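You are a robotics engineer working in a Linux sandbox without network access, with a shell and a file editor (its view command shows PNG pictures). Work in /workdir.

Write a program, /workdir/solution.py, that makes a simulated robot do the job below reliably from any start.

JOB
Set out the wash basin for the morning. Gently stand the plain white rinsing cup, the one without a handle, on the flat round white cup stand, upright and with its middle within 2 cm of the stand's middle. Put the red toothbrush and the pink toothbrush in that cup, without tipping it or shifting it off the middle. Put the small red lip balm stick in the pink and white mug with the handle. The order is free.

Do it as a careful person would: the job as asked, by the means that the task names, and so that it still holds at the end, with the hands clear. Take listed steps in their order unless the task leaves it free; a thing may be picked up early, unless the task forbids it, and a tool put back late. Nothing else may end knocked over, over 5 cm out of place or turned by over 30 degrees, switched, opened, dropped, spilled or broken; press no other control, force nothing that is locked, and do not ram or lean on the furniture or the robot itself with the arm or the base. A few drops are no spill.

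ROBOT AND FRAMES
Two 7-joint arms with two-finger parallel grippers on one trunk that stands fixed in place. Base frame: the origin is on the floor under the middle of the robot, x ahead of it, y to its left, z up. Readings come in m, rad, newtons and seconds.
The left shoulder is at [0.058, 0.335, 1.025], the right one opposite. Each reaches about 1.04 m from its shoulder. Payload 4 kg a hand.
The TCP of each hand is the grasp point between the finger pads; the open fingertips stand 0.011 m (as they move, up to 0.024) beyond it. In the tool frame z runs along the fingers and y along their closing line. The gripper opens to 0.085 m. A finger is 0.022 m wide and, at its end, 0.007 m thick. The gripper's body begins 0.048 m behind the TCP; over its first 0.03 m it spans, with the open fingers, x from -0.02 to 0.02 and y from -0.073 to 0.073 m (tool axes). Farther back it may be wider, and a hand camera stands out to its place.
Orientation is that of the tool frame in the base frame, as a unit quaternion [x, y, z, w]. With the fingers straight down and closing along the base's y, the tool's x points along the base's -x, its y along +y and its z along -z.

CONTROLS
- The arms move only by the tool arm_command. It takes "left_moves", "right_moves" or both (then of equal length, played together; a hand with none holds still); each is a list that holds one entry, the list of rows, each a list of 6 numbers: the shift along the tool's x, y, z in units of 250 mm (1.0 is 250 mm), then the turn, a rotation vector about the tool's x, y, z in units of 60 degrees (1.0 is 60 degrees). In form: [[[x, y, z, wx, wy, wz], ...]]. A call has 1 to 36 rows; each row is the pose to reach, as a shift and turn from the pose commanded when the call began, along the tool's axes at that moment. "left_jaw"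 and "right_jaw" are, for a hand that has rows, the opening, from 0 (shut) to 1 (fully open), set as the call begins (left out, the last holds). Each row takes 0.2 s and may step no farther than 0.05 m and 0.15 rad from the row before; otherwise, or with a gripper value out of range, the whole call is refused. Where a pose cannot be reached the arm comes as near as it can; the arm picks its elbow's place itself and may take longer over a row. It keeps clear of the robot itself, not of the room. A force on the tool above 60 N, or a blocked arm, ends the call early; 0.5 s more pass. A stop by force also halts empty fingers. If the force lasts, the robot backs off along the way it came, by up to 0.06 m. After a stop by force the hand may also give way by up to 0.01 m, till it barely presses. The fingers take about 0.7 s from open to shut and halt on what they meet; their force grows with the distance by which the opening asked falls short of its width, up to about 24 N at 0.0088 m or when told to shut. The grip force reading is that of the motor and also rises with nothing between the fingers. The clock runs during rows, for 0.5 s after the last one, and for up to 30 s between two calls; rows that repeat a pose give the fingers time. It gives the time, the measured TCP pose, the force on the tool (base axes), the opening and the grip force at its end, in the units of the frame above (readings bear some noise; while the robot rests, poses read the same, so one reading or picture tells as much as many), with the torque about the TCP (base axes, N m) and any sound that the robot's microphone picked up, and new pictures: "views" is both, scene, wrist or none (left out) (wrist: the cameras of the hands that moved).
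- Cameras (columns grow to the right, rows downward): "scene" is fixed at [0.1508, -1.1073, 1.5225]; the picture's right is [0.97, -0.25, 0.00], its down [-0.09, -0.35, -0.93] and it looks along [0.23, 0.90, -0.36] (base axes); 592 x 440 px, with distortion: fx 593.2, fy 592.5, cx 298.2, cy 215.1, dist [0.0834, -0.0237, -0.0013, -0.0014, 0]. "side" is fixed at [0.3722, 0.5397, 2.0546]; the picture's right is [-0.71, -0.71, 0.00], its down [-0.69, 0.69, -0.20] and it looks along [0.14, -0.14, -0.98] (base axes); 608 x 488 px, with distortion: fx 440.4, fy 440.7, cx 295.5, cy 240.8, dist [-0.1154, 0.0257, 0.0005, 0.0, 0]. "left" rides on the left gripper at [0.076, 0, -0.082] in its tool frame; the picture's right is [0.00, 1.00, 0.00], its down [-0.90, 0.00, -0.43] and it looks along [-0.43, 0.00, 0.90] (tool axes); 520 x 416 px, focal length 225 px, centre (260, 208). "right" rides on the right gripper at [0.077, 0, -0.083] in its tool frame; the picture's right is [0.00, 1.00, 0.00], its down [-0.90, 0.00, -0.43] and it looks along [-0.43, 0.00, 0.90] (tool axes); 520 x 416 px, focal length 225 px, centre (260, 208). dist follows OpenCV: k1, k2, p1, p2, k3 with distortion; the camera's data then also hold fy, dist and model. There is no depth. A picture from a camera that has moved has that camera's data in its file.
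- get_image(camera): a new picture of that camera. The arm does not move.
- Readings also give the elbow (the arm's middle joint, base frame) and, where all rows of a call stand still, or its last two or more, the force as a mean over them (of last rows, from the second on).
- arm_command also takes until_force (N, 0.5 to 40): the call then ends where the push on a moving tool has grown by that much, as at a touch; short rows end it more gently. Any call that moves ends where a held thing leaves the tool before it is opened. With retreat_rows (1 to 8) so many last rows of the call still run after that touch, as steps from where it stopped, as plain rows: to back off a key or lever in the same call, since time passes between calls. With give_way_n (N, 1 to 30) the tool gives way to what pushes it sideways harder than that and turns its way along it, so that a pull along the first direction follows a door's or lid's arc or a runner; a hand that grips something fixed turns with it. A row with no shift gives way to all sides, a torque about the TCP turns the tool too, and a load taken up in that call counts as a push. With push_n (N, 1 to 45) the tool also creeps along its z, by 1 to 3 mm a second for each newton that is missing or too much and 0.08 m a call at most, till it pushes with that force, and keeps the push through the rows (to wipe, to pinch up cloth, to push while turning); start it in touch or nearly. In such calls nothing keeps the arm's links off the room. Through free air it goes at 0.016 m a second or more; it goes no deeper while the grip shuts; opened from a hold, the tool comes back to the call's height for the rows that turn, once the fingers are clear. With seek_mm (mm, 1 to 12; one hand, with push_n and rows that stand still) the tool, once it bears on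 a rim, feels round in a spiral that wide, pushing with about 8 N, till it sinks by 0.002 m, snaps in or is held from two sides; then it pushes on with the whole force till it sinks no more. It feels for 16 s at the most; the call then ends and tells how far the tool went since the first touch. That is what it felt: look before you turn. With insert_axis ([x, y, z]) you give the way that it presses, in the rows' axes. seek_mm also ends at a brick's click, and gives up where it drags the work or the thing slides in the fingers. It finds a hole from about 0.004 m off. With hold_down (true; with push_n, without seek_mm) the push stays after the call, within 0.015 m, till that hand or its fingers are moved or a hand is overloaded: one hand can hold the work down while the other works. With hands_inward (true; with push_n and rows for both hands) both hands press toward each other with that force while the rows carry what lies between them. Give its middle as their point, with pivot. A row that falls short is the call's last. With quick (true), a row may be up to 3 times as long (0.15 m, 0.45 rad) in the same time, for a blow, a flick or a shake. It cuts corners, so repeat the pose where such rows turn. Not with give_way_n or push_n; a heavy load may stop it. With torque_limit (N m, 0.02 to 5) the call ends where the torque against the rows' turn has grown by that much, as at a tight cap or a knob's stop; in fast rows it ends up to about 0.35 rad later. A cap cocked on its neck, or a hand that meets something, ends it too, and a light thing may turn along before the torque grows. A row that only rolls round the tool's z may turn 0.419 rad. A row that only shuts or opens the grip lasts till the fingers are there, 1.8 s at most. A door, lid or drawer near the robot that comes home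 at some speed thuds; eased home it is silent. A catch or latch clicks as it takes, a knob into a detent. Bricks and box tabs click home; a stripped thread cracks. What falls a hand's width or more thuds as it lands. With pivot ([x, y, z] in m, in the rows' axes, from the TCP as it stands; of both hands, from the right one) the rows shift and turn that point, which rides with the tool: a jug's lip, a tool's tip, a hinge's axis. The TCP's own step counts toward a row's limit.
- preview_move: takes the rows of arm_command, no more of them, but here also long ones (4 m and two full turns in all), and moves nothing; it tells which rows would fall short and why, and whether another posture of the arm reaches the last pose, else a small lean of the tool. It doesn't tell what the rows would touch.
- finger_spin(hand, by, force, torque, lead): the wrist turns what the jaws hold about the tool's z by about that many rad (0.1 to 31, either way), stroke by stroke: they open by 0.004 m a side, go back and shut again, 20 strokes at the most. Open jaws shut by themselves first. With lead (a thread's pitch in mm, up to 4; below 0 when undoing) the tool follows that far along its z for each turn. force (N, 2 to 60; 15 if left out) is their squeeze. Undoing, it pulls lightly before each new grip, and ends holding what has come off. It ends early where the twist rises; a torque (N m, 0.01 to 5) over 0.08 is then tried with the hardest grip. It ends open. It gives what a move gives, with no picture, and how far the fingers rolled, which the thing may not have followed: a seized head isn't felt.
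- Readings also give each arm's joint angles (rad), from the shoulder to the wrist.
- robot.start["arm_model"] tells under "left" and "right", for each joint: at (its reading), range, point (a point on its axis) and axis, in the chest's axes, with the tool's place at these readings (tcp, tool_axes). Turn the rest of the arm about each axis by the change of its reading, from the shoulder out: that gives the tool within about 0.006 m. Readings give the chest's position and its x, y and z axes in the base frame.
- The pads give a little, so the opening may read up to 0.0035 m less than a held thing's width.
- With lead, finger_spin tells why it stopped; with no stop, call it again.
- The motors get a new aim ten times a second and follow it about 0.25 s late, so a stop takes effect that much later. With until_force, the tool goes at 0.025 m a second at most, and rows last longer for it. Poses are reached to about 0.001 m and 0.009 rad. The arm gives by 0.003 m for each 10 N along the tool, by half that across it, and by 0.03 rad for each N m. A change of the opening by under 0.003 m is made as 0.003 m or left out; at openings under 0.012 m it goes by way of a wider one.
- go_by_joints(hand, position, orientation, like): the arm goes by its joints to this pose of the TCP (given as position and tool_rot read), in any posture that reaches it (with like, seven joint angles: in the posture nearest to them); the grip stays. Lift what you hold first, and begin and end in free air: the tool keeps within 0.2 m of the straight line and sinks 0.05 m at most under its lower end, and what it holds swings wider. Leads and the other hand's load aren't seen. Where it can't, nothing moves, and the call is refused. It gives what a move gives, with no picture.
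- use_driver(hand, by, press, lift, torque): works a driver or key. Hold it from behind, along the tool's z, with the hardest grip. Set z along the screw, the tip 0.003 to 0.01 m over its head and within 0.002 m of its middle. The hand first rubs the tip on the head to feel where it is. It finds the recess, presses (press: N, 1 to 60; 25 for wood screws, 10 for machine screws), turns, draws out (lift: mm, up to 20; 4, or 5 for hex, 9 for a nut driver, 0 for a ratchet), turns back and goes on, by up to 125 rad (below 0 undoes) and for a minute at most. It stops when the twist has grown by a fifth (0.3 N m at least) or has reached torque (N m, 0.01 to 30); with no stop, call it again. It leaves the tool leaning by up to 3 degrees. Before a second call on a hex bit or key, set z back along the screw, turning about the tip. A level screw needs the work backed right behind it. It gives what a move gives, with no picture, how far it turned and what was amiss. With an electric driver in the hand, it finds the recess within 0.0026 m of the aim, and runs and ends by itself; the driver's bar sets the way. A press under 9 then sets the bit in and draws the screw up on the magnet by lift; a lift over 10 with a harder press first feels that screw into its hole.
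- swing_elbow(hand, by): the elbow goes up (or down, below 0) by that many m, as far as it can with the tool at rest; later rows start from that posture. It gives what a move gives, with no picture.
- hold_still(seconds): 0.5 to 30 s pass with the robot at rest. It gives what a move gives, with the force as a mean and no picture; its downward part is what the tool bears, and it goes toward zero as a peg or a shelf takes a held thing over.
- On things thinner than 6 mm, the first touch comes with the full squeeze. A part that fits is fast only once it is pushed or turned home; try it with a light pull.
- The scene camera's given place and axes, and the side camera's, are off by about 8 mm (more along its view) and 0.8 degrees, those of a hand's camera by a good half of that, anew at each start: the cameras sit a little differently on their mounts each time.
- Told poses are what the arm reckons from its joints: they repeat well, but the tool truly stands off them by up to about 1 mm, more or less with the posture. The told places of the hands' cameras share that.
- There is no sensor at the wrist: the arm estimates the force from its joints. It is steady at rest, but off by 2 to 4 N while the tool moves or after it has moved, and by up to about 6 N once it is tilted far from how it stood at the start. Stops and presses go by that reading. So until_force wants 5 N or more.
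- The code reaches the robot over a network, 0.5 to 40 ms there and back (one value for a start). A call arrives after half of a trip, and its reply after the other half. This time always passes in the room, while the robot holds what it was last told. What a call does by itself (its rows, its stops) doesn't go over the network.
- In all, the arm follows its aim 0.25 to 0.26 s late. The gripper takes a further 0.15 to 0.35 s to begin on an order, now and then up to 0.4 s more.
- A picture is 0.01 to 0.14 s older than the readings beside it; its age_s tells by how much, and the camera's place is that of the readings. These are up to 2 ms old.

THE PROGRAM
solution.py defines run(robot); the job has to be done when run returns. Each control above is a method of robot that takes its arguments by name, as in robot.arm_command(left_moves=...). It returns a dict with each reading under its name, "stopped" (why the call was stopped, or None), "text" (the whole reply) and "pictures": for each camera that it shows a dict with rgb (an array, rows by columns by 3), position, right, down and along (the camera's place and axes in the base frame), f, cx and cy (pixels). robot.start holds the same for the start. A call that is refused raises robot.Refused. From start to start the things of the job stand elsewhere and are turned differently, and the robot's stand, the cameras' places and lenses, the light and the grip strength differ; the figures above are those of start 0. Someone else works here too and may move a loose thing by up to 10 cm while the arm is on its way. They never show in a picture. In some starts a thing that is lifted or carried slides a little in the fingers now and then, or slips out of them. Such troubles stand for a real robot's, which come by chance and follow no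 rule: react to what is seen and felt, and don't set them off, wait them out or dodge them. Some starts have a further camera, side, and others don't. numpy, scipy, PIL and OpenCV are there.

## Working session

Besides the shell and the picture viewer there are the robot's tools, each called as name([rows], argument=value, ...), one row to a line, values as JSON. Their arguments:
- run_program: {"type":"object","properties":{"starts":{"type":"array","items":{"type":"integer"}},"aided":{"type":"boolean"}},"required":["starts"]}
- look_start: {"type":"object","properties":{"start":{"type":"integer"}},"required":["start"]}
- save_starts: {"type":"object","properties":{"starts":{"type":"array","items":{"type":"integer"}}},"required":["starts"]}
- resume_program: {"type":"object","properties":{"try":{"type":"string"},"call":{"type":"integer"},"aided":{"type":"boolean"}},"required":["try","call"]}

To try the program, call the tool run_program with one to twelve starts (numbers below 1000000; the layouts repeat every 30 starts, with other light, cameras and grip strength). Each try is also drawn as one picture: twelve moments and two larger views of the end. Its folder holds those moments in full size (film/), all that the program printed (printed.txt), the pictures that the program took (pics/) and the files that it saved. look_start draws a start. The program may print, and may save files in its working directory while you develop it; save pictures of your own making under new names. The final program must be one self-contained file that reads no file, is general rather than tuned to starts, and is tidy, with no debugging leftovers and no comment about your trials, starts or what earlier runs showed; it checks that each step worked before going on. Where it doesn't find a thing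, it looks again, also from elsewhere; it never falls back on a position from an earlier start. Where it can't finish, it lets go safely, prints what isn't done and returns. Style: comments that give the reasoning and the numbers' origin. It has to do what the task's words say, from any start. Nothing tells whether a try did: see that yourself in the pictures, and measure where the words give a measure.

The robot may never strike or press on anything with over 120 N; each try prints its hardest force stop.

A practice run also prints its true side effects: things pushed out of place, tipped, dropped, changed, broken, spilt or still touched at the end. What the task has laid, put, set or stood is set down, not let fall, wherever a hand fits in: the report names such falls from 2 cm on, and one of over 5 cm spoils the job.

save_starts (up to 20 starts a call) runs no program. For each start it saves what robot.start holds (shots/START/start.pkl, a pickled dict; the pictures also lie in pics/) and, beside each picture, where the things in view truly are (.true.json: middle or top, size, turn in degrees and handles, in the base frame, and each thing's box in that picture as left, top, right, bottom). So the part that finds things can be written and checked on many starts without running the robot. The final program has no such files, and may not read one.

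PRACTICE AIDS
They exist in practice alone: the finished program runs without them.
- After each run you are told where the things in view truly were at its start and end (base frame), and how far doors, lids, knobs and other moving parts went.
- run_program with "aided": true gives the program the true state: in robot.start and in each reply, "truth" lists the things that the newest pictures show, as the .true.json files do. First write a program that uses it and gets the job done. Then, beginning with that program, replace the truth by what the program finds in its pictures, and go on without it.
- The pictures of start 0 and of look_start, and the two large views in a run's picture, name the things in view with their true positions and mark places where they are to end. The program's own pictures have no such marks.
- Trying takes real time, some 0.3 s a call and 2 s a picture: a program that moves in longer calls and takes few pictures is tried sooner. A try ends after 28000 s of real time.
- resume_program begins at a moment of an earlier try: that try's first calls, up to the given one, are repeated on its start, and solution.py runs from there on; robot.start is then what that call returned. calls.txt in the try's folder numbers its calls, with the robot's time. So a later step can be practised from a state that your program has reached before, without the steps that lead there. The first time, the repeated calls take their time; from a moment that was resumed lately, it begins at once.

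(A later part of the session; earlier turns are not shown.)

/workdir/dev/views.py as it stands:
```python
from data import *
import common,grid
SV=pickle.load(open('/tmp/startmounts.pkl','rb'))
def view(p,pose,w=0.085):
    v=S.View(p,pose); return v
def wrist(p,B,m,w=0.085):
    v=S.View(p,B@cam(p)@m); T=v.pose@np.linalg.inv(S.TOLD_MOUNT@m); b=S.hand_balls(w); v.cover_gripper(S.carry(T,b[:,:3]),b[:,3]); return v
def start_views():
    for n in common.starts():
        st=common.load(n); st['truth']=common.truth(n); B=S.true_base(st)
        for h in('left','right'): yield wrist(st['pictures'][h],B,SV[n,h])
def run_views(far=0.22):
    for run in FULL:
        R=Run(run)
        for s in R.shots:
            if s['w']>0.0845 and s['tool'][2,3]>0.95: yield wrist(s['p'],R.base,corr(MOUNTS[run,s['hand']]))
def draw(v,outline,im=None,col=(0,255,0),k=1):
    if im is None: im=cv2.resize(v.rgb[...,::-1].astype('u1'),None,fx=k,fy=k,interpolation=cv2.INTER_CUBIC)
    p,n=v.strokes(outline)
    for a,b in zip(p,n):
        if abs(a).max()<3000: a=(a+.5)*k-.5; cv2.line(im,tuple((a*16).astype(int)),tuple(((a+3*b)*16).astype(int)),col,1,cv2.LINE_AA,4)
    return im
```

```bash
cd /workdir && cat src/d_job.py
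```

```text
# ---------------------------------------------------------------- choosing grasps and places

STANDOFF = 0.09         # from here the hand camera sees all of a thing, clear of the fingers
ENOUGH = 0.014          # more clearance than this is worth nothing to a plan


def least_gap(poses, balls, shapes):
    """The least clearance over each row of poses (n, m, 4, 4)."""
    return clearance(carry(poses, balls[:, :3]), balls[:, 3], shapes).min(1)


def way_in(poses):
    """Poses along the last stretch to a grasp, or the first stretch away from a place."""
    return between(poses, backed(poses, STANDOFF), np.linspace(0, 1, 7))


def merit(hand, gaps, ways):
    """Clearance up to what is enough, less the arm's strain and any needless sideways approach."""
    ahead = unit((ways[:, 0, :3, 3] - hand.shoulder) * (1, 1, 0))
    askew = np.abs(np.sum(ahead * ways[:, 0, :3, 1], axis=-1))
    return np.minimum(gaps, ENOUGH) - hand.strain(ways).max(1) - 0.001 * askew


def grasp_options(thing):
    """Tool poses that take a thing across its axis, a cost for each, and the openings to come with."""
    kind = thing.kind
    if kind is CUP:
        # Round the body just under the rim: the cup widens upward, so it hangs safely there.
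        below, depth, pitches, openings = 0.022, 0.0, (45, 35, 55, 25), (FULL_OPENING,)
    elif kind is BALM:
        # By the cap and with the fingertips, so that they can follow it into the mug; from much
        # steeper the camera would see the cap alone.
        below, depth, pitches, openings = 0.009, 0.013, (35, 28, 42, 50), (0.05, 0.034)
    else:
        # By the neck, with the pads clear of the 28 mm head, whose bristles would tip it, and near
        # the fingertips, which then stay over the cup's rim.
        below, depth, pitches, openings = 0.049, 0.010, (28, 20, 38, 48), (0.04, 0.024)
    heading, pitch = combinations(np.arange(-180, 180, 5), pitches)
    poses = backed(make_pose(thing.at(kind.length - below), turn_between(UP, thing.axis) @ aim(heading, pitch)), depth)
    return poses, 0.00005 * np.abs(pitch - pitches[0]), openings


def lift_for(kind):
    """Cup: over the 12 mm stand. Brush: out of its 45 mm holder. Balm: just off the counter."""
    return UP * {CUP: 0.026, BALM: 0.015}.get(kind, 0.068)


def release_opening(hand):
    """Little room is needed, and little is there beside the balm in the mug."""
    return {CUP: FULL_OPENING, BALM: 0.027}.get(hand.load.kind, hand.opening + 0.014)


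def place_options(load, target, crowded):
    """Tool poses with the load over its target, and with it as it is let go."""
    spin, side = combinations(np.arange(0, 360, 10), np.arange(0, 360, 15) if load.kind in BRUSHES else 0)
    way, depth = level(side), target.kind.length - target.kind.floor
    if load.kind is CUP:
        entry, foot, lean = target.top + 0.014 * UP, target.top, 0
    elif load.kind is BALM:
        entry, foot, lean = target.top + 0.02 * UP, target.top - (depth - 0.002) * UP, 0
    elif crowded:
        # The second brush goes down by the wall, beside the first.
        entry, foot, lean = target.top + 0.025 * UP + 0.018 * way, target.top - (depth - 0.004) * UP + 0.014 * way, 5
    else:
        # The first leans across the cup much as it will lie by itself, which leaves room on both sides.
        entry, foot, lean = target.top + 0.025 * UP, target.top - (depth - 0.004) * UP - 0.010 * way, 20
    upright = turn(np.radians(spin)[:, None] * UP) @ turn_between(load.axis, UP)
    half, whole = (turn(np.radians(share * lean) * np.cross(UP, way)) @ upright for share in (0.5, 1))
    return make_pose(entry - half @ load.foot, half), make_pose(foot - whole @ load.foot, whole)


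# ---------------------------------------------------------------- the job

@dataclass(frozen=True)
class Spot:
    """A part of the basin to look at, and the way the fingers point at it (degrees)."""
    middle: tuple
    heading: float
    pitch: float
    distance: float


RIGHT_END = Spot((0.03, -0.36, 0.86), -52, 35, 0.24)
LEFT_END = Spot((0.07, 0.37, 0.82), 28, 35, 0.28)
BOWL = Spot((0.0, 0.0, 0.72), 0, 55, 0.32)

TARGETS = {CUP: STAND, RED: CUP, PINK: CUP, BALM: MUG}      # the cup is moved while it is still empty
ERRANDS = ((RED, PINK, CUP, STAND), (MUG, BALM))            # things that are looked for together
MOST_TRIES = 6


class Job:
    def __init__(self, robot):
        self.body = Body(robot)
        self.hands = [Hand(self.body, name) for name in ('left', 'right')]
        self.eyes = Eyes(self.body, self.hands)
        self.things = {}            # where each kind was seen last
        self.lost = set()           # kinds that were looked for everywhere in vain
        self.tries = Counter()

    # -------- moving about

    def shapes(self, kind=None):
        """All that is in the way, but for this kind and what it holds."""
        taken = self.things.get(kind)
        return ROOM + [thing.shape() for thing in self.things.values()
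                       if thing is not taken and not (taken and kind.floor and taken.holds(thing))]

    def travel(self, hand, goal, onward=()):
        shapes = self.shapes(hand.load.kind if hand.load else None)
        shapes += [shape for other in self.hands if other is not hand for shape in other.shapes()]
        shapes.append(rod(*carry(self.body.base, [(0, 0, 0), (0, 0, 1.2)]), 0.1))      # the robot's trunk
        self.check(hand, hand.travel(goal, shapes, onward))

    def check(self, hand, stopped):
        """Raises if a move ended early, or if the fingers have shut on nothing (the thinnest thing has 10 mm)."""
        if hand.load and hand.opening < 0.004:
            raise Setback(f'the {hand.load.kind.name} is not in the hand')
        if stopped:
            raise Setback(stopped)

    def park(self, hand):
        """Puts the hand before its own shoulder, out of the other arm's way."""
        ahead, aside, _ = hand.read('position')
        if ahead > 0.55 or aside / hand.chain.points[1, 1] < 0.9:
            hand.swivel = 0.0
            self.travel(hand, self.body.base @ make_pose(hand.chain.points[1] + (0.38, 0, 0.11), aim(0, 90)))

    def turn_to(self, place):
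        """Gives the hand that is nearer to this place, with the other out of its way.

        With the elbow up, the forearm slopes much as the fingers must, and the wrist goes through
        its straight pose, where it flips. So for the far end the elbow is swung out over the bowl.
        """
        hand, other = sorted(self.hands, key=lambda hand: np.linalg.norm(hand.shoulder - place))
        self.park(other)
        hand.swivel = np.radians(50) * np.sign(hand.shoulder[1]) * (place[1] * hand.shoulder[1] < -0.03)
        return hand

    # -------- looking

    def find_basin(self):
        """Sets the basin frame. Where the first pictures don't show it, the hands roll in place to look round."""
        for roll in (0.8, -1.6, 0):
            pose, support = locate_basin(self.eyes.first_views)
            if support > 0.3:       # the true outline gets 0.4 to 0.7
                return self.eyes.set_basin(pose, [])
            for hand in self.hands if roll else ():
                hand.move([hand.pose @ make_pose((0, 0, 0), turn(roll * UP))], Hand.FREE)
                self.eyes.first_views.append(self.eyes.look(hand))
        raise Setback('the basin is not to be seen')

    def view_pose(self, hand, spot, swing):
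        """A clear pose from which the fingers point at the spot, about as asked but swung to one side."""
        aside, down, back = combinations(np.arange(-30, 31, 10), np.arange(-20, 21, 10), (0, 0.04, -0.04))
        poses = backed(make_pose(spot.middle, aim(spot.heading + swing + aside, spot.pitch + down)), (spot.distance + back)[:, None])
        gaps = least_gap(poses[:, None], np.vstack([hand_balls(FULL_OPENING), hand.balls()]), self.shapes())
        worth = (np.minimum(gaps, 0.035) + 10 * np.minimum(gaps - 0.02, 0) - hand.strain(poses)
                 - 0.0002 * np.abs(aside) - 0.00015 * np.abs(down) - 0.05 * np.abs(back))
        return poses[np.argmax(worth)]

    def survey(self, hand, spot):
        """Views of a spot from three sides, 25 degrees apart."""
        views = []
        for swing in (25, -25, 0):
            with suppress(Setback):
                self.travel(hand, self.view_pose(hand, spot, swing))
                if not hand.load and hand.opening < FULL_OPENING - 0.004:
                    hand.grip(FULL_OPENING)
            views.append(self.eyes.look(hand))
        return views

    def spots(self, kinds):
        """Where to look, in turn: the errand's end of the counter, again from higher up, then the rest."""
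        home, other = (LEFT_END, RIGHT_END) if MUG in kinds else (RIGHT_END, LEFT_END)
        spots = [home, replace(home, pitch=home.pitch + 20), BOWL, other]
        if MUG in kinds and MUG in self.things:     # at this pitch the camera sees into the mug
            spots.insert(0, replace(home, middle=self.things[MUG].middle, heading=50, pitch=45, distance=0.22))
        return spots

    def locate(self, kinds, hand=None):
        """Brings these kinds up to date, looking at one spot after the other till all are found."""
        found = {}
        for spot in self.spots(kinds):
            views = self.survey(hand or self.turn_to(spot.middle), spot)
            if not any(kind in self.things for kind in kinds):
                self.eyes.align(views)
            found = {**find_things(kinds, views, np.array(spot.middle)), **found}
            self.things.update(found)
            if set(kinds) <= set(found) | self.lost:
                break
        for kind in set(kinds) - set(found):
            self.things.pop(kind, None)
            self.lost.add(kind)

    def look_again(self, hand, kind):
        """How far the thing is from where it was thought to be; None if it isn't within 8 mm of there."""
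        thing = self.things[kind]
        views = [self.eyes.look(hand)]
        seen, support = find_again(thing, views)
        if support < SURE[kind] / 2 or seen.apart(thing) > 0.008:
            return None
        self.things[kind] = seen
        return seen.foot - thing.foot

    # -------- taking and placing

    def plan_grasp(self, hand, thing):
        poses, cost, openings = grasp_options(thing)
        keep = hand.strain(poses) < 0.04
        poses, cost, plans = poses[keep], cost[keep], []
        if not keep.any():
            raise Setback(f'the {thing.kind.name} is out of reach')
        ways = np.concatenate([way_in(poses), between(poses, shifted(poses, 0.06 * UP), [0.3, 0.6, 1])], axis=1)
        others = ROOM + [other.shape() for other in self.things.values() if other is not thing]
        for rank, opening in enumerate(openings):
            balls = hand_balls(opening)
            gaps = least_gap(ways, balls, others)
            gaps[least_gap(ways[:, :7], balls, [thing.shape()]) < 0.002] = -1
            if MUG in self.things:      # its handle stands out by 25 mm, on whichever side
                handle = rod(self.things[MUG].foot, self.things[MUG].at(0.02), MUG.top_radius + 0.025)
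                gaps = np.minimum(gaps, np.maximum(least_gap(ways, balls, [handle]), 0.003))
            worth = merit(hand, gaps, ways) - cost - 0.002 * rank
            plans.append((worth.max(), poses[np.argmax(worth)], opening))
        worth, pose, opening = max(plans, key=lambda plan: plan[0])
        if worth < -0.003:
            raise Setback(f'no room to take the {thing.kind.name}')
        return pose, opening

    def pick(self, hand, kind):
        """Shuts the fingers on the thing, looking twice on the way in, as it may have been moved."""
        grasp, opening = self.plan_grasp(hand, self.things[kind])
        self.travel(hand, backed(grasp, STANDOFF), onward=[grasp, shifted(grasp, lift_for(kind))])
        for distance, next_distance in ((STANDOFF, STANDOFF / 2), (STANDOFF / 2, 0)):
            shift = self.look_again(hand, kind)
            if shift is None:
                hand.move([backed(grasp, STANDOFF)], Hand.LADEN)
                raise Setback(f'the {kind.name} is no longer where it was')
            grasp = shifted(grasp, shift)
            if next_distance:
                hand.move([backed(grasp, next_distance)], Hand.LADEN, opening)
                hand.grip(opening) if abs(hand.opening - opening) > 0.004 else None
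        hand.move([backed(grasp, STANDOFF / 2 - 0.008), grasp], Hand.NEAR, until_force=8)
        if np.linalg.norm((hand.pose - grasp)[:3, 3]) > 0.006:
            hand.move([backed(grasp, STANDOFF)], Hand.NEAR)
            raise Setback(f'something is in the way to the {kind.name}')
        hand.grip(0)
        load = self.things[kind].moved(np.linalg.inv(hand.pose))
        hand.load = Thing(kind, load.foot * (1, 0, 1), unit(load.axis * (1, 0, 1)))     # the pads centre it

    def plan_place(self, hand):
        load, target = hand.load, self.things[TARGETS[hand.load.kind]]
        within = [thing for kind, thing in self.things.items() if kind in BRUSHES and kind is not load.kind and target.holds(thing)]
        entry, final = place_options(load, target, bool(within))
        keep = (hand.strain(entry) < 0.04) & (hand.strain(final) < 0.04)
        entry, final, shapes = entry[keep], final[keep], self.shapes(load.kind)
        if not keep.any():
            raise Setback(f'the {target.kind.name} is out of reach')
        down, away = between(entry, final, np.linspace(0, 1, 6)), way_in(final)
        gaps = np.minimum(least_gap(down, hand_balls(hand.opening), shapes), least_gap(away, hand_balls(release_opening(hand)), shapes))
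        swing = np.linalg.norm(turn_of(hand.pose[:3, :3].T @ entry[:, :3, :3]), axis=-1)
        worth = merit(hand, gaps, np.concatenate([away, down], axis=1)) - 0.002 * swing
        if load.kind in BRUSHES:
            # Clear of the other brush and of the room, and leaning away from the fingers, so that it falls free of them.
            worth += np.minimum(least_gap(down, load.balls(), ROOM + [thing.shape() for thing in within]), 0.008)
            worth += 0.004 * np.sum(unit(final[:, :3, :3] @ load.axis * (1, 1, 0)) * final[:, :3, 2], axis=-1)
        best = np.argmax(worth)
        return entry[best], final[best]

    def bring_over(self, hand):
        """Carries the load over its target. Gives the pose in which to let it go."""
        target = TARGETS[hand.load.kind]
        sure = target is STAND      # the cup hides it, and would take no harm beside it
        for _ in range(3):
            entry, final = self.plan_place(hand)
            self.travel(hand, entry, onward=[final, backed(final, STANDOFF)])
            before = self.things[target]
            if sure or rim_support(before, self.eyes.look_through(hand)) > 0.42:      # 0.6 to 0.9 if it is there
                return final
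            self.locate((target,), hand)
            if target not in self.things:
                break
            sure = self.things[target].apart(before) < 0.015
        raise Setback(f'the {target.name} is no longer where it was')

    def lower(self, hand, final):
        """Brings the load down to a pose, or till it bears on something; the last 10 mm at 7 mm a second."""
        share = 1 - 0.01 / max(np.linalg.norm((final - hand.pose)[:3, 3]), 0.01)
        stopped = hand.move(between(hand.pose, final, [share]), Hand.NEAR, until_force=6)
        if not stopped:
            hand.move([shifted(final, -0.002 * UP)], Hand.TOUCHING, until_force=5)
        if (hand.pose - final)[2, 3] > 0.02 and hand.opening > 0.004:
            raise Setback(f'the {hand.load.kind.name} met something on its way down')

    def let_go(self, hand):
        self.things[hand.load.kind] = hand.load.moved(hand.pose)
        hand.grip(release_opening(hand))
        hand.load = None
        hand.move([backed(hand.pose, STANDOFF)], Hand.NEAR)

    def transfer(self, kind):
        hand = self.turn_to(self.things[TARGETS[kind]].foot)
        self.pick(hand, kind)
        taken = hand.pose
        lifted = shifted(taken, lift_for(kind))
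        try:
            self.check(hand, None)
            self.check(hand, hand.move([lifted], Hand.NEAR))
            self.lower(hand, self.bring_over(hand))
        except Setback:
            if hand.opening > 0.004:        # still held: it goes back to where it stood
                with suppress(Setback):
                    hand.move([shifted(hand.pose, 0.02 * UP)], Hand.NEAR)
                    self.travel(hand, lifted)
                    self.lower(hand, taken)
            raise
        finally:
            self.let_go(hand)

    # -------- the whole

    def in_place(self, kind):
        thing, target = self.things.get(kind), self.things.get(TARGETS[kind])
        if not (thing and target):
            return False
        if kind is CUP:     # 20 mm are allowed; the rest is kept for the error of the pictures
            return thing.tilt < 8 and np.linalg.norm(thing.foot - target.top) < 0.013
        return target.holds(thing)

    def can_try(self, kind):
        target = self.things.get(TARGETS[kind])
        return kind in self.things and target and target.tilt < 15 and self.tries[kind] < MOST_TRIES

    def see_to(self, errand):
        """Looks and acts in turn till a look shows nothing more to do. Tells whether it did anything."""
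        busy = False
        while True:
            self.locate(errand)
            due = [kind for kind in TARGETS if kind in errand and not self.in_place(kind) and self.can_try(kind)]
            if not due:
                return busy
            busy = True
            self.tries[due[0]] += 1
            try:
                self.transfer(due[0])
            except Setback as why:
                print(f'Setback with the {due[0].name}: {why}')

    def run(self):
        """Works at the two ends in turn; it ends once one is found in order after work at the other."""
        self.find_basin()
        for number in range(6):
            if not self.see_to(ERRANDS[number % 2]) and number:
                break


def run(robot):
    job = Job(robot)
    try:
        job.run()
    except Setback as why:
        print(f'Stopped: {why}')
    for kind, target in TARGETS.items():
        if not job.in_place(kind):
            print(f'Not done: the {kind.name} is not {"on" if kind is CUP else "in"} the {target.name}.')
```

```bash
cd /workdir && python3 dev/sum.py 010 | cut -c1-220 | head -150; cat dev/rec.py; cat dev/replay.py; cat dev/sum.py
```

```text
010_start100 again#11 0.32; force@19; down pink (5.4 -1.4 0.4) t5/3 w0.01; over lip (1.8 1.7 1.5) t0/2 w0.0167; down lip (1.8 1.5 1.7) t0/2 w0.0167;
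010_start102 gripped pink (5.0 -0.3 2.8) t0/0 w0.0136; rim#68 0.38; force@78;
010_start104 gripped pink (4.6 -0.7 3.6) t0/0 w0.0125; rim#63 0.37; over pink (4.5 -0.4 4.6) t2/3 w0.0125; force@73; down pink (5.3 -0.8 4.5) t5/5 w0.0099;
010_start105
010_start106 gripped red (-95.7 76.2 0.7) t0/0 w0.0133; over red (-267.4 69.7 112.9) t10/0 w0.0133; down red (-264.4 65.1 6.6) t20/0 w0.0129; over pink (-3.4 0.0 4.8) t3/3 w0.0099; force@81;
010_start107 rim#64 0.34; force@74;
010_start109
010_start110 force@34;
010_start92 again#15 0.34;
010_start93
010_start96 again#10 0.33;
010_start97 again#9 0.29; again#11 0.28; gripped red (-1.4 5.2 2.9) t0/0 w0.0137; over red (-0.6 4.8 4.1) t10/10 w0.0137; force@44; down red (0.1 5.4 4.5) t20/20 w0.0137; gripped pink (4.9 -0.8 5.0) t0/0 w0.01; over pink


import pickle, time, traceback, sys
def true_things(reply):
    th=reply.get('truth'); return [] if th is None else th['things'] if isinstance(th,dict) else th
def true_base(start):
    r=[x for x in true_things(start) if x['name']=='toothbrush' and x['size'][2]>0.17][0]
    R=turn(np.radians(r['yaw']-10)*UP)
    t=np.array(list(r['centre'][:2])+[0])-R@np.array([0.0805,-0.3555,0])
    return np.linalg.inv(make_pose(t,R))
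G={'raw':{},'job':None}
def mm(v): return '('+' '.join('%.1f'%(1000*x) for x in v)+')'
def take(reply):
    job=G['job']
    if job is None or not true_things(reply): return
    names={'rinsing cup':CUP,'cup stand':STAND,'lip balm stick':BALM,'gargling mug':MUG}
    short=[x for x in true_things(reply) if x['name']=='toothbrush' and max(x['size'])<0.17]
    for x in true_things(reply):
        k=names.get(x['name'],x['name'] if 'toothbrush stand' in x['name'] or 'tube' in x['name'] or 'soap' in x['name'] else None)
        if x['name']=='toothbrush':
            c=carry(job.body.base,[x['centre']])[0]
            if max(x['size'])>0.17: k='blue' if np.linalg.norm(c[:2]-(0.171,-0.43))<0.02 else RED
            elif len(short)==2: k=PINK if x is short[0] else 'white'
            else: k='white' if np.linalg.norm(c[:2]-(carry(job.body.base,[G['raw']['white']['centre']])[0][:2] if 'white' in G['raw'] else (0.143,-0.315)))<0.014 else PINK
        if k:
            old=G['raw'].get(k)
            if old and (np.linalg.norm(np.subtract(x['centre'],old['centre']))>0.004 or isinstance(k,str) and abs(x['yaw']-old['yaw'])>5) and k is not G.get('busy'): print('  **',N(),'MOVED',getattr(k,'name',k),mm(np.subtract(x['centre'],old['centre'])),'yaw',x['yaw']-old['yaw'],'tilt',x['tilt'],'busy',G.get('busy') and G['busy'].name)
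            G['raw'][k]=x
    if not any(h.load for h in job.hands): G['busy']=None
def off(t):
    x=G['raw'].get(t.kind)
    if not x: return ''
    c=np.array(x['centre'],float)
    if t.kind is STAND: c=c-0.0095*level(x['yaw']+180)
    if t.kind is MUG: c=c-0.0125*level(x['yaw'])
    return 'err %s true tilt %s'%(mm(t.middle-carry(G['job'].body.base,[c])[0]),x['tilt'])
class Recorder:
    def __init__(s,robot): s.r=robot; s.start=robot.start; s.Refused=robot.Refused; s.log=[('start',{},robot.start)]; G['rec']=s
    def __getattr__(s,name):
        def call(**a):
            r=getattr(s.r,name)(**a); s.log.append((name,a,r))
            if r.get('stopped'): print('   %s call'%('--' if 'changed by as much' in r['stopped'] else '!!'),len(s.log)-1,r['stopped'])
            for k in r:
                if 'sound' in k or 'heard' in k: print('   !! call',len(s.log)-1,k,r[k])
            if name=='get_image': take(r)
            return r
        return call
def wrap(owner,name,after):
    f=owner[name] if isinstance(owner,dict) else getattr(owner,name)
    def g(*a,**k):
        r=f(*a,**k); after(r,*a); return r
    owner.__setitem__(name,g) if isinstance(owner,dict) else setattr(owner,name,g)
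def N(): return '#%d'%(len(G['rec'].log)-1)
def show(t): return '%s %s t%.0f %s'%(t.kind.name,mm(t.middle),t.tilt,off(t))
def hp(p): return 'heading %.0f pitch %.0f'%(heading_of(p[:3,2]),np.degrees(np.arcsin(-p[2,2])))
def peek(hand,what):
    G['busy']=hand.load.kind
    if true_things(G['rec'].start):
        G['rec'].get_image(camera=hand.name); print('   ',N(),what,show(hand.load.moved(hand.pose)),'w',hand.opening)
wrap(globals(),'search',lambda r,k,*a:print('    search %s s%.2f'%(k.name,r[1]),show(r[0]) if r[0] else ''))
wrap(globals(),'rim_support',lambda r,t,v:print('    rim',N(),t.kind.name,'%.2f'%r))
wrap(globals(),'red_within',lambda r,*a:print('    red within',r))
wrap(globals(),'locate_basin',lambda r,*a:print('  basin s%.2f'%r[1]))
wrap(globals(),'find_things',lambda r,*a:[print('  found',N(),show(t)) for t in r.values()])
_fa=find_again
def find_again(t,v):
    r=_fa(t,v)
    if len(v)==1: print('  again',N(),'s%.2f'%r[1],'shift',mm(r[0].foot-t.foot),show(r[0]))
    return r
wrap(Job,'__init__',lambda r,job,*a:G.update(job=job))
wrap(Eyes,'align',lambda r,e,*a:true_things(G['rec'].start) and print('  map off',[mm((carry(e.body.base@np.linalg.inv(true_base(G['rec'].start)),[p])[0]-p)[:2]) for p in ((0.08,-0.36,0.85),(0.08,0.4,0.85))]))
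wrap(Job,'plan_grasp',lambda r,job,h,t:print('  grasp',t.kind.name,h.name,hp(r[0]),'opening',r[1],'gap %.4f'%least_gap(way_in(r[0][None]),hand_balls(r[1]),job.shapes(t.kind))[0]))
wrap(Job,'plan_place',lambda r,job,h:print('  place',hp(r[1]),'lean to %.0f'%heading_of(r[1][:3,:3]@h.load.axis),'gap %.4f'%least_gap(way_in(r[1][None]),hand_balls(release_opening(h)),job.shapes(h.load.kind))[0]))
wrap(Job,'pick',lambda r,job,h,k:peek(h,'gripped'))
wrap(Job,'bring_over',lambda r,job,h:peek(h,'over'))
wrap(Job,'lower',lambda r,job,h,f:(print('    lowered to',mm((h.pose-f)[:3,3]),h.read('force')),peek(h,'down')))
wrap(Hand,'travel',lambda r,h,*a:r and print('   !! travel',N(),r))
_run=run
def run(robot):
    rec=Recorder(robot); t=time.time(); c=time.process_time()
    so=sys.stdout; sys.stdout=open('debug.txt','w',buffering=1)
    try: _run(rec)
    except Exception: traceback.print_exc(file=sys.stdout); print('CRASH')
    finally:
        sys.stdout=so; print(''.join(l[:130].strip()+'\n' for l in open('debug.txt') if not l.startswith(' ') or '!!' in l or '**' in l)[-900:],end='')
        out=[]
        for n,a,r in rec.log:
            r=dict(r); r['pictures']={k:{**p,'rgb':cv2.imencode('.png',p['rgb'])[1]} for k,p in r.get('pictures',{}).items()}; out.append((n,a,r))
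        pickle.dump(out,open('log.pkl','wb')); print('real s',round(time.time()-t),'cpu s',round(time.process_time()-c))
"Eyes on a logged run: R=Replay('009_start60'); R.view(call)"
import sys,re; sys.path.insert(0,'/workdir/dev')
from views import *
class Replay:
    def __init__(s,name):
        s.path=logs.runs('*'+name)[-1]; s.L=logs.load(s.path); s.start=s.L[0][2]; s.text=open(s.path+'/debug.txt').read()
        s.body=S.Body(s); s.hands={n:S.Hand(s.body,n) for n in('left','right')}; s.eyes=S.Eyes(s.body,list(s.hands.values()))
        s.eyes.set_basin(np.linalg.inv(S.true_base(s.start)) if 'truth' in s.start else S.locate_basin(s.eyes.first_views)[0],[])
        s.shots=[i for i,(n,a,r) in enumerate(s.L) if n=='get_image']
    def go(s,i):
        s.i=i; s.body.readings=[r for n,a,r in s.L[:i] if 'left_position' in r][-1]; return s.hands[s.L[i][1]['camera']]
    def get_image(s,camera): return s.L[s.i][2]
    def view(s,i): return s.eyes.look(s.go(i))
    def survey(s,i): return [s.view(j) for j in s.shots if j<=i][-3:] if 0 else [s.view(j) for j in [j for j in s.shots if j<=i][-3:]]
    def true(s,i): return things(s.L[i][2].get('truth'),s.body.base)
    def calls(s,pat): return [int(x) for x in re.findall(r'#(\d+) '+pat,s.text)]
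import sys,glob,re
for f in sorted(glob.glob('/workdir/runs/%s*/debug.txt'%sys.argv[1])):
    o=[]
    for l in open(f):
        m=re.search(r'(gripped|over|down) (\w+) .* t(\d+) err \((.*)\) true tilt (\d+) w (.*)',l)
        if m:
            e=[float(x) for x in m[4].split()]; n=sum(x*x for x in e)**.5
            if n>(5.5 if m[2] in('red','pink') else 2.5) or abs(int(m[3])-int(m[5]))>3: o.append('%s %s (%s) t%s/%s w%s;'%(m[1],m[2],m[4],m[3],m[5],m[6]))
        if l.startswith('   --'): o.append('force@%s;'%l.split()[2])
        m=re.search(r'rim (#\d+) .* ([-\d.]+)$',l)
        if m and float(m[2])<0.55: o.append('rim%s %s;'%(m[1],m[2]))
        m=re.search(r'again (#\d+) s([-\d.]+)',l)
        if m and float(m[2])<0.35: o.append('again%s %s;'%(m[1],m[2]))
    print(f.split('/')[-2],*o)
```

```bash
cd /workdir && cat runs/010_start96/debug.txt | cut -c1-170; echo ------; cat runs/010_start107/debug.txt | cut -c1-170
```

```text
  basin s0.54
  map off ['(-0.3 1.2)', '(3.0 1.2)']
    search red toothbrush s0.87 red toothbrush (80.0 -352.4 885.1) t0 err (-0.2 1.9 0.1) true tilt 0
    search pink toothbrush s0.79 pink toothbrush (147.2 -285.4 875.9) t1 err (5.9 -0.1 0.9) true tilt 0
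    search rinsing cup s0.78 rinsing cup (0.2 -394.0 833.6) t2 err (-1.3 -1.1 0.6) true tilt 0
    search cup stand s0.77 cup stand (-99.9 -366.0 794.1) t6 err (-2.6 0.6 -1.9) true tilt 0
  found #6 red toothbrush (80.1 -352.4 885.1) t0 err (-0.1 1.9 0.1) true tilt 0
  found #6 pink toothbrush (145.6 -285.0 875.9) t0 err (4.3 0.3 0.9) true tilt 0
  found #6 rinsing cup (-0.1 -393.3 832.5) t0 err (-1.7 -0.4 -0.5) true tilt 0
  found #6 cup stand (-99.2 -366.1 796.0) t0 err (-1.9 0.5 -0.0) true tilt 0
  grasp rinsing cup left heading -60 pitch 45 opening 0.085 gap 0.0156
  again #8 s0.38 shift (-0.0 0.9 0.0) rinsing cup (-0.2 -392.4 832.5) t0 err (-1.7 0.4 -0.5) true tilt 0
  again #10 s0.33 shift (2.0 -1.4 0.0) rinsing cup (1.8 -393.8 832.5) t0 err (0.3 -0.9 -0.5) true tilt 0
    #13 gripped rinsing cup (2.4 -393.4 832.5) t0 err (0.9 -0.6 -0.5) true tilt 1 w 0.0723
  place heading -60 pitch 45 lean to -62 gap 0.0237
    #16 over rinsing cup (-99.5 -365.8 858.2) t0 err (0.0 -1.0 0.2) true tilt 1 w 0.0723
    lowered to (0.2 -0.2 -0.2) [-3.7  5.5  4.3]
    #19 down rinsing cup (-98.9 -366.2 844.3) t0 err (-0.2 -0.7 -0.7) true tilt 0 w 0.0723
    search red toothbrush s0.87 red toothbrush (79.9 -352.0 885.5) t0 err (-0.3 2.3 0.5) true tilt 0
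    search pink toothbrush s0.76 pink toothbrush (146.4 -285.1 876.0) t1 err (5.1 0.2 1.0) true tilt 0
    search rinsing cup s0.75 rinsing cup (-100.9 -366.6 846.2) t2 err (-2.2 -1.0 1.2) true tilt 0
    search cup stand s0.60 cup stand (-99.4 -366.5 796.6) t10 err (-2.0 0.1 0.6) true tilt 0
  found #27 red toothbrush (79.9 -351.9 885.5) t0 err (-0.3 2.4 0.5) true tilt 0
  found #27 pink toothbrush (145.5 -284.9 876.0) t0 err (4.2 0.4 1.0) true tilt 0
  found #27 rinsing cup (-100.6 -365.6 844.5) t0 err (-1.8 -0.1 -0.5) true tilt 0
  found #27 cup stand (-99.1 -365.3 796.0) t0 err (-1.7 1.3 -0.0) true tilt 0
  grasp red toothbrush left heading -45 pitch 28 opening 0.04 gap 0.0223
  again #29 s0.84 shift (-0.3 0.0 0.0) red toothbrush (79.6 -351.9 885.5) t0 err (-0.6 2.4 0.5) true tilt 0
  again #31 s0.81 shift (-0.6 0.6 -0.0) red toothbrush (79.0 -351.3 885.5) t0 err (-1.2 3.0 0.5) true tilt 0
    #34 gripped red toothbrush (78.9 -351.5 885.5) t0 err (-0.6 3.6 -0.5) true tilt 0 w 0.0135
  place heading -56 pitch 47 lean to -30 gap 0.0196
    rim #37 rinsing cup 0.76
    #38 over red toothbrush (-87.4 -372.3 998.2) t10 err (-0.7 3.9 1.2) true tilt 10 w 0.0135
    lowered to (0.1 -0.2 -1.2) [-2.3  4.3  3.4]
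    #41 down red toothbrush (-83.2 -375.7 891.0) t20 err (-0.6 3.4 1.0) true tilt 20 w 0.0135
    search red toothbrush s0.88 red toothbrush (-79.4 -379.5 886.6) t29 err (-0.4 3.1 1.6) true tilt 29
    search pink toothbrush s0.72 pink toothbrush (145.0 -284.8 876.2) t0 err (3.7 0.5 1.2) true tilt 0
    search rinsing cup s0.78 rinsing cup (-100.3 -366.6 846.2) t2 err (-1.6 -1.0 1.2) true tilt 0
    search cup stand s0.61 cup stand (-99.4 -365.7 796.8) t11 err (-2.1 0.9 0.8) true tilt 0
  found #50 red toothbrush (-79.4 -379.5 886.6) t29 err (-0.4 3.1 1.6) true tilt 29
  found #50 pink toothbrush (144.9 -284.7 876.2) t0 err (3.6 0.6 1.2) true tilt 0
  found #50 rinsing cup (-99.8 -365.5 844.5) t0 err (-1.1 0.0 -0.5) true tilt 0
  found #50 cup stand (-99.4 -364.9 796.0) t0 err (-2.0 1.7 -0.0) true tilt 0
  grasp pink toothbrush left heading -70 pitch 38 opening 0.024 gap 0.0063
  again #52 s0.71 shift (0.1 -1.7 -0.0) pink toothbrush (145.0 -286.4 876.2) t0 err (3.7 -1.1 1.2) true tilt 0
  again #54 s0.72 shift (0.3 -0.2 -0.0) pink toothbrush (145.3 -286.6 876.2) t0 err (4.0 -1.4 1.2) true tilt 0
  ** #57 MOVED white (7.0 2.0 1.0) yaw 0.0 tilt 6 busy pink toothbrush
    #57 gripped pink toothbrush (145.4 -286.6 876.2) t0 err (4.1 -1.3 1.2) true tilt 0 w 0.0129
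  place heading -56 pitch 41 lean to -120 gap 0.0123
    rim #60 rinsing cup 0.82
    #61 over pink toothbrush (-111.1 -382.3 989.9) t2 err (4.7 -1.3 0.9) true tilt 3 w 0.0123
    lowered to (0.2 -0.1 -1.6) [-2.5  4.5  1. ]
    #64 down pink toothbrush (-110.1 -383.5 885.6) t5 err (4.2 -1.0 0.6) true tilt 5 w 0.0123
    search red toothbrush s0.88 red toothbrush (-79.2 -379.2 886.5) t29 err (-0.9 2.7 1.5) true tilt 29
    search pink toothbrush s0.71 pink toothbrush (-124.1 -376.5 882.9) t8 err (1.5 3.1 -0.1) true tilt 6
    search rinsing cup s0.75 rinsing cup (-100.3 -366.9 845.9) t2 err (-1.6 -1.4 0.9) true tilt 0
    search cup stand s0.61 cup stand (-99.4 -365.8 796.5) t9 err (-2.1 0.7 0.5) true tilt 0
  found #73 red toothbrush (-79.2 -379.2 886.5) t29 err (-0.9 2.7 1.5) true tilt 29
  found #73 pink toothbrush (-124.1 -376.5 882.9) t8 err (1.5 3.1 -0.1) true tilt 6
  found #73 rinsing cup (-99.4 -365.6 844.5) t0 err (-0.6 -0.0 -0.5) true tilt 0
  found #73 cup stand (-99.1 -365.1 796.0) t0 err (-1.8 1.4 -0.0) true tilt 0
  map off ['(4.9 2.3)', '(2.8 2.3)']
    search mug s0.80 mug (109.4 420.5 820.0) t1 err (-1.1 -1.2 -0.0) true tilt 0
    red within 0
    search lip balm s0.62 lip balm (18.1 399.1 823.3) t2 err (-0.9 -0.6 -0.7) true tilt 0
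  found #82 mug (109.1 419.9 820.0) t0 err (-1.3 -1.9 -0.0) true tilt 0
  found #82 lip balm (17.5 398.5 824.0) t0 err (-1.5 -1.2 -0.0) true tilt 0
  grasp lip balm left heading 50 pitch 35 opening 0.05 gap 0.0340
  again #86 s0.73 shift (0.8 -0.0 -0.0) lip balm (18.2 398.5 824.0) t0 err (-0.7 -1.2 -0.0) true tilt 0
  again #88 s0.71 shift (0.3 -0.0 -0.0) lip balm (18.6 398.4 824.0) t0 err (-0.4 -1.3 -0.0) true tilt 0
    #91 gripped lip balm (18.5 398.4 824.0) t0 err (-0.4 -1.3 -0.0) true tilt 0 w 0.0168
  place heading 50 pitch 35 lean to 69 gap 0.0064
    rim #94 mug 0.76
    #95 over lip balm (109.8 420.4 904.6) t0 err (-0.3 -1.5 0.6) true tilt 0 w 0.0168
    lowered to (0.0 0.3 -2.0) [-2.2 -0.9  2. ]
    #98 down lip balm (109.0 420.2 828.0) t0 err (-0.4 -0.9 -0.0) true tilt 0 w 0.0168
    search mug s0.87 mug (109.7 419.9 820.0) t1 err (-0.7 -1.9 -0.0) true tilt 0
    red within 150
  found #107 mug (109.7 419.4 820.0) t0 err (-0.7 -2.4 -0.0) true tilt 0
  found #107 lip balm (109.6 420.3 828.0) t0 err (0.2 -0.9 -0.0) true tilt 0
    search red toothbrush s0.88 red toothbrush (-73.8 -379.6 886.2) t29 err (-0.9 2.3 1.2) true tilt 29
    search pink toothbrush s0.66 pink toothbrush (-120.7 -380.3 905.5) t6 err (-0.4 -0.4 22.5) true tilt 6
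    search rinsing cup s0.76 rinsing cup (-95.2 -366.9 846.1) t2 err (-1.7 -1.2 1.1) true tilt 0
    search cup stand s0.57 cup stand (-94.4 -366.2 796.2) t11 err (-2.3 0.5 0.2) true tilt 0
  found #113 red toothbrush (-73.8 -379.6 886.2) t29 err (-0.9 2.3 1.2) true tilt 29
  found #113 pink toothbrush (-122.4 -382.4 905.0) t0 err (-2.1 -2.5 22.0) true tilt 6
  found #113 rinsing cup (-94.3 -365.5 844.5) t0 err (-0.9 0.2 -0.5) true tilt 0
  found #113 cup stand (-94.6 -364.6 796.0) t0 err (-2.5 2.1 -0.0) true tilt 0
  grasp pink toothbrush left heading -60 pitch 28 opening 0.04 gap 0.0176
  again #120 s0.55 shift (6.8 -10.8 -0.0) pink toothbrush (-115.6 -393.3 905.0) t0 err (4.7 -13.3 22.0) true tilt 6
Setback with the pink toothbrush: the pink toothbrush is no longer where it was
    search red toothbrush s0.88 red toothbrush (-73.9 -379.4 886.6) t29 err (-0.9 2.5 1.6) true tilt 29
    search pink toothbrush s0.78 pink toothbrush (-118.6 -377.3 884.9) t7 err (1.7 2.6 1.9) true tilt 6
    search rinsing cup s0.80 rinsing cup (-95.8 -366.8 846.4) t3 err (-2.3 -1.1 1.4) true tilt 0
    search cup stand s0.61 cup stand (-94.2 -365.9 797.1) t9 err (-2.1 0.8 1.1) true tilt 0
  found #127 red toothbrush (-73.9 -379.4 886.6) t29 err (-0.9 2.5 1.6) true tilt 29
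  found #127 pink toothbrush (-120.9 -380.9 884.4) t0 err (-0.6 -1.0 1.4) true tilt 6
  found #127 rinsing cup (-94.4 -365.7 844.5) t0 err (-0.9 0.0 -0.5) true tilt 0
  found #127 cup stand (-94.4 -365.0 796.0) t0 err (-2.3 1.7 -0.0) true tilt 0
    search mug s0.87 mug (109.9 420.1 819.6) t1 err (-0.5 -1.7 -0.4) true tilt 0
    red within 153
  found #136 mug (109.8 419.3 820.0) t0 err (-0.6 -2.4 -0.0) true tilt 0
  found #136 lip balm (109.9 420.6 827.6) t0 err (0.5 -0.6 -0.4) true tilt 0
------
  basin s0.63
  map off ['(-0.3 -0.1)', '(3.3 -0.1)']
    search red toothbrush s0.87 red toothbrush (79.8 -351.8 886.8) t1 err (-0.4 3.9 1.8) true tilt 0
    search pink toothbrush s0.74 pink toothbrush (144.4 -285.1 878.8) t1 err (3.0 0.1 3.8) true tilt 0
    search rinsing cup s0.75 rinsing cup (23.5 -434.4 835.7) t1 err (-1.2 0.2 2.7) true tilt 0
    search cup stand s0.83 cup stand (-89.2 -347.8 797.2) t3 err (-1.0 1.0 1.2) true tilt 0
  found #10 red toothbrush (79.2 -351.5 886.8) t0 err (-1.0 4.1 1.8) true tilt 0
  found #10 pink toothbrush (143.5 -284.8 878.8) t0 err (2.1 0.5 3.8) true tilt 0
  found #10 rinsing cup (24.2 -435.9 832.5) t0 err (-0.4 -1.3 -0.5) true tilt 0
  found #10 cup stand (-89.0 -348.8 796.0) t0 err (-0.8 0.1 0.0) true tilt 0
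  grasp rinsing cup left heading -60 pitch 45 opening 0.085 gap 0.0083
  again #12 s0.52 shift (-0.9 1.5 0.0) rinsing cup (23.3 -434.4 832.5) t0 err (-1.4 0.2 -0.5) true tilt 0
  again #14 s0.54 shift (1.3 -0.7 0.0) rinsing cup (24.6 -435.0 832.5) t0 err (-0.1 -0.5 -0.5) true tilt 0
    #17 gripped rinsing cup (24.1 -435.3 832.5) t0 err (-0.6 -0.8 -0.5) true tilt 1 w 0.071
  place heading -60 pitch 45 lean to -48 gap 0.0415
    #20 over rinsing cup (-88.3 -348.8 858.7) t0 err (-0.9 -0.3 -2.3) true tilt 1 w 0.0698
    lowered to (0.3 0.2 -1.5) [ 1.8  1.2 -0.7]
    #23 down rinsing cup (-88.7 -348.4 843.0) t0 err (-1.4 0.0 -2.0) true tilt 1 w 0.0698
    search red toothbrush s0.87 red toothbrush (80.0 -352.1 886.7) t1 err (-0.2 3.6 1.7) true tilt 0
    search pink toothbrush s0.77 pink toothbrush (145.4 -285.6 878.5) t1 err (4.0 -0.4 3.5) true tilt 0
    search rinsing cup s0.77 rinsing cup (-88.0 -348.5 846.8) t2 err (-1.4 -0.7 1.8) true tilt 0
    search cup stand s0.65 cup stand (-89.3 -348.4 797.6) t8 err (-1.1 0.4 1.6) true tilt 0
  found #31 red toothbrush (79.3 -351.8 886.7) t0 err (-0.8 3.8 1.7) true tilt 0
  found #31 pink toothbrush (144.0 -285.1 878.4) t0 err (2.7 0.1 3.4) true tilt 0
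  found #31 rinsing cup (-88.0 -347.5 844.5) t0 err (-1.4 0.2 -0.5) true tilt 0
  found #31 cup stand (-89.3 -347.9 796.0) t0 err (-1.2 1.0 -0.0) true tilt 0
  grasp red toothbrush left heading -50 pitch 28 opening 0.04 gap 0.0223
  again #33 s0.86 shift (-0.5 1.0 -0.0) red toothbrush (78.9 -350.8 886.7) t0 err (-1.3 4.8 1.7) true tilt 0
  again #35 s0.87 shift (0.2 -0.7 -0.0) red toothbrush (79.1 -351.5 886.7) t0 err (-1.1 4.1 1.7) true tilt 0
    #38 gripped red toothbrush (79.2 -351.4 886.7) t0 err (-1.7 3.6 0.7) true tilt 0 w 0.0137
  place heading -60 pitch 48 lean to -60 gap 0.0256
    rim #41 rinsing cup 0.76
    #42 over red toothbrush (-80.1 -360.4 998.4) t10 err (-0.5 4.4 1.4) true tilt 10 w 0.0137
    lowered to (0.2 -0.3 -0.6) [-0.1 -1.4  0.6]
    #45 down red toothbrush (-78.1 -364.9 891.6) t20 err (-0.5 3.4 2.6) true tilt 20 w 0.0137
    search red toothbrush s0.90 red toothbrush (-75.6 -371.5 884.5) t29 err (-0.8 1.1 2.5) true tilt 31
    search pink toothbrush s0.76 pink toothbrush (145.2 -285.5 878.8) t1 err (3.9 -0.3 3.8) true tilt 0
    search rinsing cup s0.73 rinsing cup (-87.7 -348.1 847.6) t2 err (-1.1 -0.3 2.6) true tilt 0
    search cup stand s0.70 cup stand (-89.1 -348.5 797.0) t5 err (-0.9 0.3 1.0) true tilt 0
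  found #54 red toothbrush (-75.6 -371.5 884.5) t29 err (-0.8 1.1 2.5) true tilt 31
  found #54 pink toothbrush (143.8 -284.9 878.8) t0 err (2.5 0.4 3.8) true tilt 0
  found #54 rinsing cup (-87.7 -347.6 844.5) t0 err (-1.1 0.2 -0.5) true tilt 0
  found #54 cup stand (-89.3 -347.8 796.0) t0 err (-1.2 1.0 -0.0) true tilt 0
  grasp pink toothbrush left heading -55 pitch 28 opening 0.04 gap 0.0053
  again #56 s0.78 shift (0.5 -0.3 -0.0) pink toothbrush (144.3 -285.2 878.8) t0 err (3.0 0.1 3.8) true tilt 0
  again #58 s0.76 shift (-0.1 0.3 -0.0) pink toothbrush (144.2 -284.8 878.8) t0 err (2.9 0.4 3.8) true tilt 0
    #61 gripped pink toothbrush (144.6 -284.6 878.8) t0 err (3.2 0.6 2.8) true tilt 0 w 0.0137
  place heading -53 pitch 30 lean to 15 gap 0.0130
    rim #64 rinsing cup 0.34
    search rinsing cup s0.67 rinsing cup (-87.8 -347.9 847.5) t2 err (-1.1 -0.2 2.5) true tilt 0
  found #70 rinsing cup (-88.5 -354.4 832.5) t0 err (-1.8 -6.6 -12.5) true tilt 0
  place heading -47 pitch 27 lean to -150 gap 0.0129
    #72 over pink toothbrush (-107.1 -365.1 977.4) t2 err (2.3 0.9 3.4) true tilt 2 w 0.0137
   -- call 74 stopped in row 4 (left hand): the force on the tool changed by as much as was asked; the commanded pose now lies on the row's line, as far along as the tool
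    lowered to (0.3 -0.3 11.8) [0.2 1.  1.5]
    #75 down pink toothbrush (-106.2 -365.2 887.1) t5 err (1.7 0.9 4.1) true tilt 5 w 0.0137
    search red toothbrush s0.90 red toothbrush (-74.9 -369.9 884.5) t30 err (-0.9 1.9 2.5) true tilt 31
    search pink toothbrush s0.51 pink toothbrush (-124.2 -354.6 879.9) t27 err (-10.7 -9.8 2.9) true tilt 26
    search rinsing cup s0.70 rinsing cup (-87.6 -347.6 847.1) t2 err (-0.3 -0.6 2.1) true tilt 0
    search cup stand s0.66 cup stand (-88.9 -348.3 798.2) t5 err (-0.7 0.6 2.2) true tilt 0
  found #84 red toothbrush (-74.9 -369.9 884.5) t30 err (-0.9 1.9 2.5) true tilt 31
  found #84 pink toothbrush (-124.2 -354.6 879.9) t27 err (-10.7 -9.8 2.9) true tilt 26
  found #84 rinsing cup (-87.1 -346.7 844.5) t0 err (0.2 0.3 -0.5) true tilt 0
  found #84 cup stand (-89.2 -347.8 796.0) t0 err (-1.0 1.1 -0.0) true tilt 0
  grasp pink toothbrush left heading -109 pitch 8 opening 0.04 gap 0.0151
  again #86 s0.62 shift (3.7 -10.7 0.0) pink toothbrush (-120.5 -365.3 879.9) t27 err (-7.0 -20.5 2.9) true tilt 26
Setback with the pink toothbrush: the pink toothbrush is no longer where it was
    search red toothbrush s0.90 red toothbrush (-75.4 -369.7 885.0) t30 err (-1.4 2.2 3.0) true tilt 31
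    search pink toothbrush s0.49 pink toothbrush (-105.8 -341.9 882.0) t29 err (7.7 3.0 5.0) true tilt 26
    search rinsing cup s0.71 rinsing cup (-87.8 -348.0 847.2) t3 err (-0.4 -1.0 2.2) true tilt 0
    search cup stand s0.67 cup stand (-89.0 -347.8 798.8) t7 err (-0.8 1.0 2.8) true tilt 0
  found #102 red toothbrush (-75.4 -369.7 885.0) t30 err (-1.4 2.2 3.0) true tilt 31
  found #102 pink toothbrush (-105.8 -341.9 882.0) t29 err (7.7 3.0 5.0) true tilt 26
  found #102 rinsing cup (-87.1 -346.4 844.5) t0 err (0.3 0.7 -0.5) true tilt 0
  found #102 cup stand (-89.4 -347.5 796.0) t0 err (-1.2 1.3 0.0) true tilt 0
  map off ['(3.5 -1.4)', '(-0.4 -1.4)']
    search mug s0.76 mug (42.5 422.9 823.0) t2 err (-0.3 -0.2 3.0) true tilt 0
    red within 0
    search lip balm s0.73 lip balm (145.5 355.3 826.4) t4 err (0.8 -0.2 2.4) true tilt 0
  found #111 mug (43.4 424.2 820.0) t0 err (0.6 1.1 0.0) true tilt 0
  found #111 lip balm (146.3 355.9 824.0) t0 err (1.7 0.4 0.0) true tilt 0
  grasp lip balm left heading 30 pitch 35 opening 0.05 gap 0.0261
  again #115 s0.71 shift (-1.4 -0.8 -0.0) lip balm (145.0 355.1 824.0) t0 err (0.3 -0.4 -0.0) true tilt 0
  again #117 s0.62 shift (-0.1 0.0 -0.0) lip balm (144.9 355.1 824.0) t0 err (0.2 -0.4 -0.0) true tilt 0
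    #120 gripped lip balm (145.2 354.6 824.0) t0 err (-0.2 -0.2 0.0) true tilt 0 w 0.0168
  place heading 60 pitch 35 lean to -130 gap 0.0061
    rim #123 mug 0.84
    #124 over lip balm (43.0 423.5 904.2) t0 err (0.5 0.6 0.2) true tilt 1 w 0.0168
    lowered to (0.2 -0.3 -2.0) [1.9 3.4 1.6]
    #127 down lip balm (43.8 423.9 828.0) t0 err (0.6 0.3 0.0) true tilt 0 w 0.0168
    search mug s0.85 mug (41.7 422.5 822.6) t1 err (-1.1 -0.6 2.6) true tilt 0
    red within 141
  found #136 mug (42.6 422.7 820.0) t0 err (-0.2 -0.3 0.0) true tilt 0
  found #136 lip balm (41.4 422.9 830.6) t0 err (-3.3 -0.6 2.6) true tilt 0
    search red toothbrush s0.89 red toothbrush (-71.6 -371.6 885.0) t31 err (-1.5 3.0 3.0) true tilt 31
    search pink toothbrush s0.56 pink toothbrush (-104.2 -346.3 881.2) t29 err (5.6 1.7 4.2) true tilt 26
    search rinsing cup s0.69 rinsing cup (-84.4 -349.8 847.4) t2 err (-0.7 0.2 2.4) true tilt 0
    search cup stand s0.64 cup stand (-85.4 -350.7 797.3) t7 err (-0.8 1.1 1.3) true tilt 0
  found #142 red toothbrush (-71.6 -371.6 885.0) t31 err (-1.5 3.0 3.0) true tilt 31
  found #142 pink toothbrush (-104.2 -346.3 881.2) t29 err (5.6 1.7 4.2) true tilt 26
  found #142 rinsing cup (-83.5 -349.0 844.5) t0 err (0.1 1.0 -0.5) true tilt 0
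  found #142 cup stand (-85.8 -350.0 796.0) t0 err (-1.2 1.8 -0.0) true tilt 0
```

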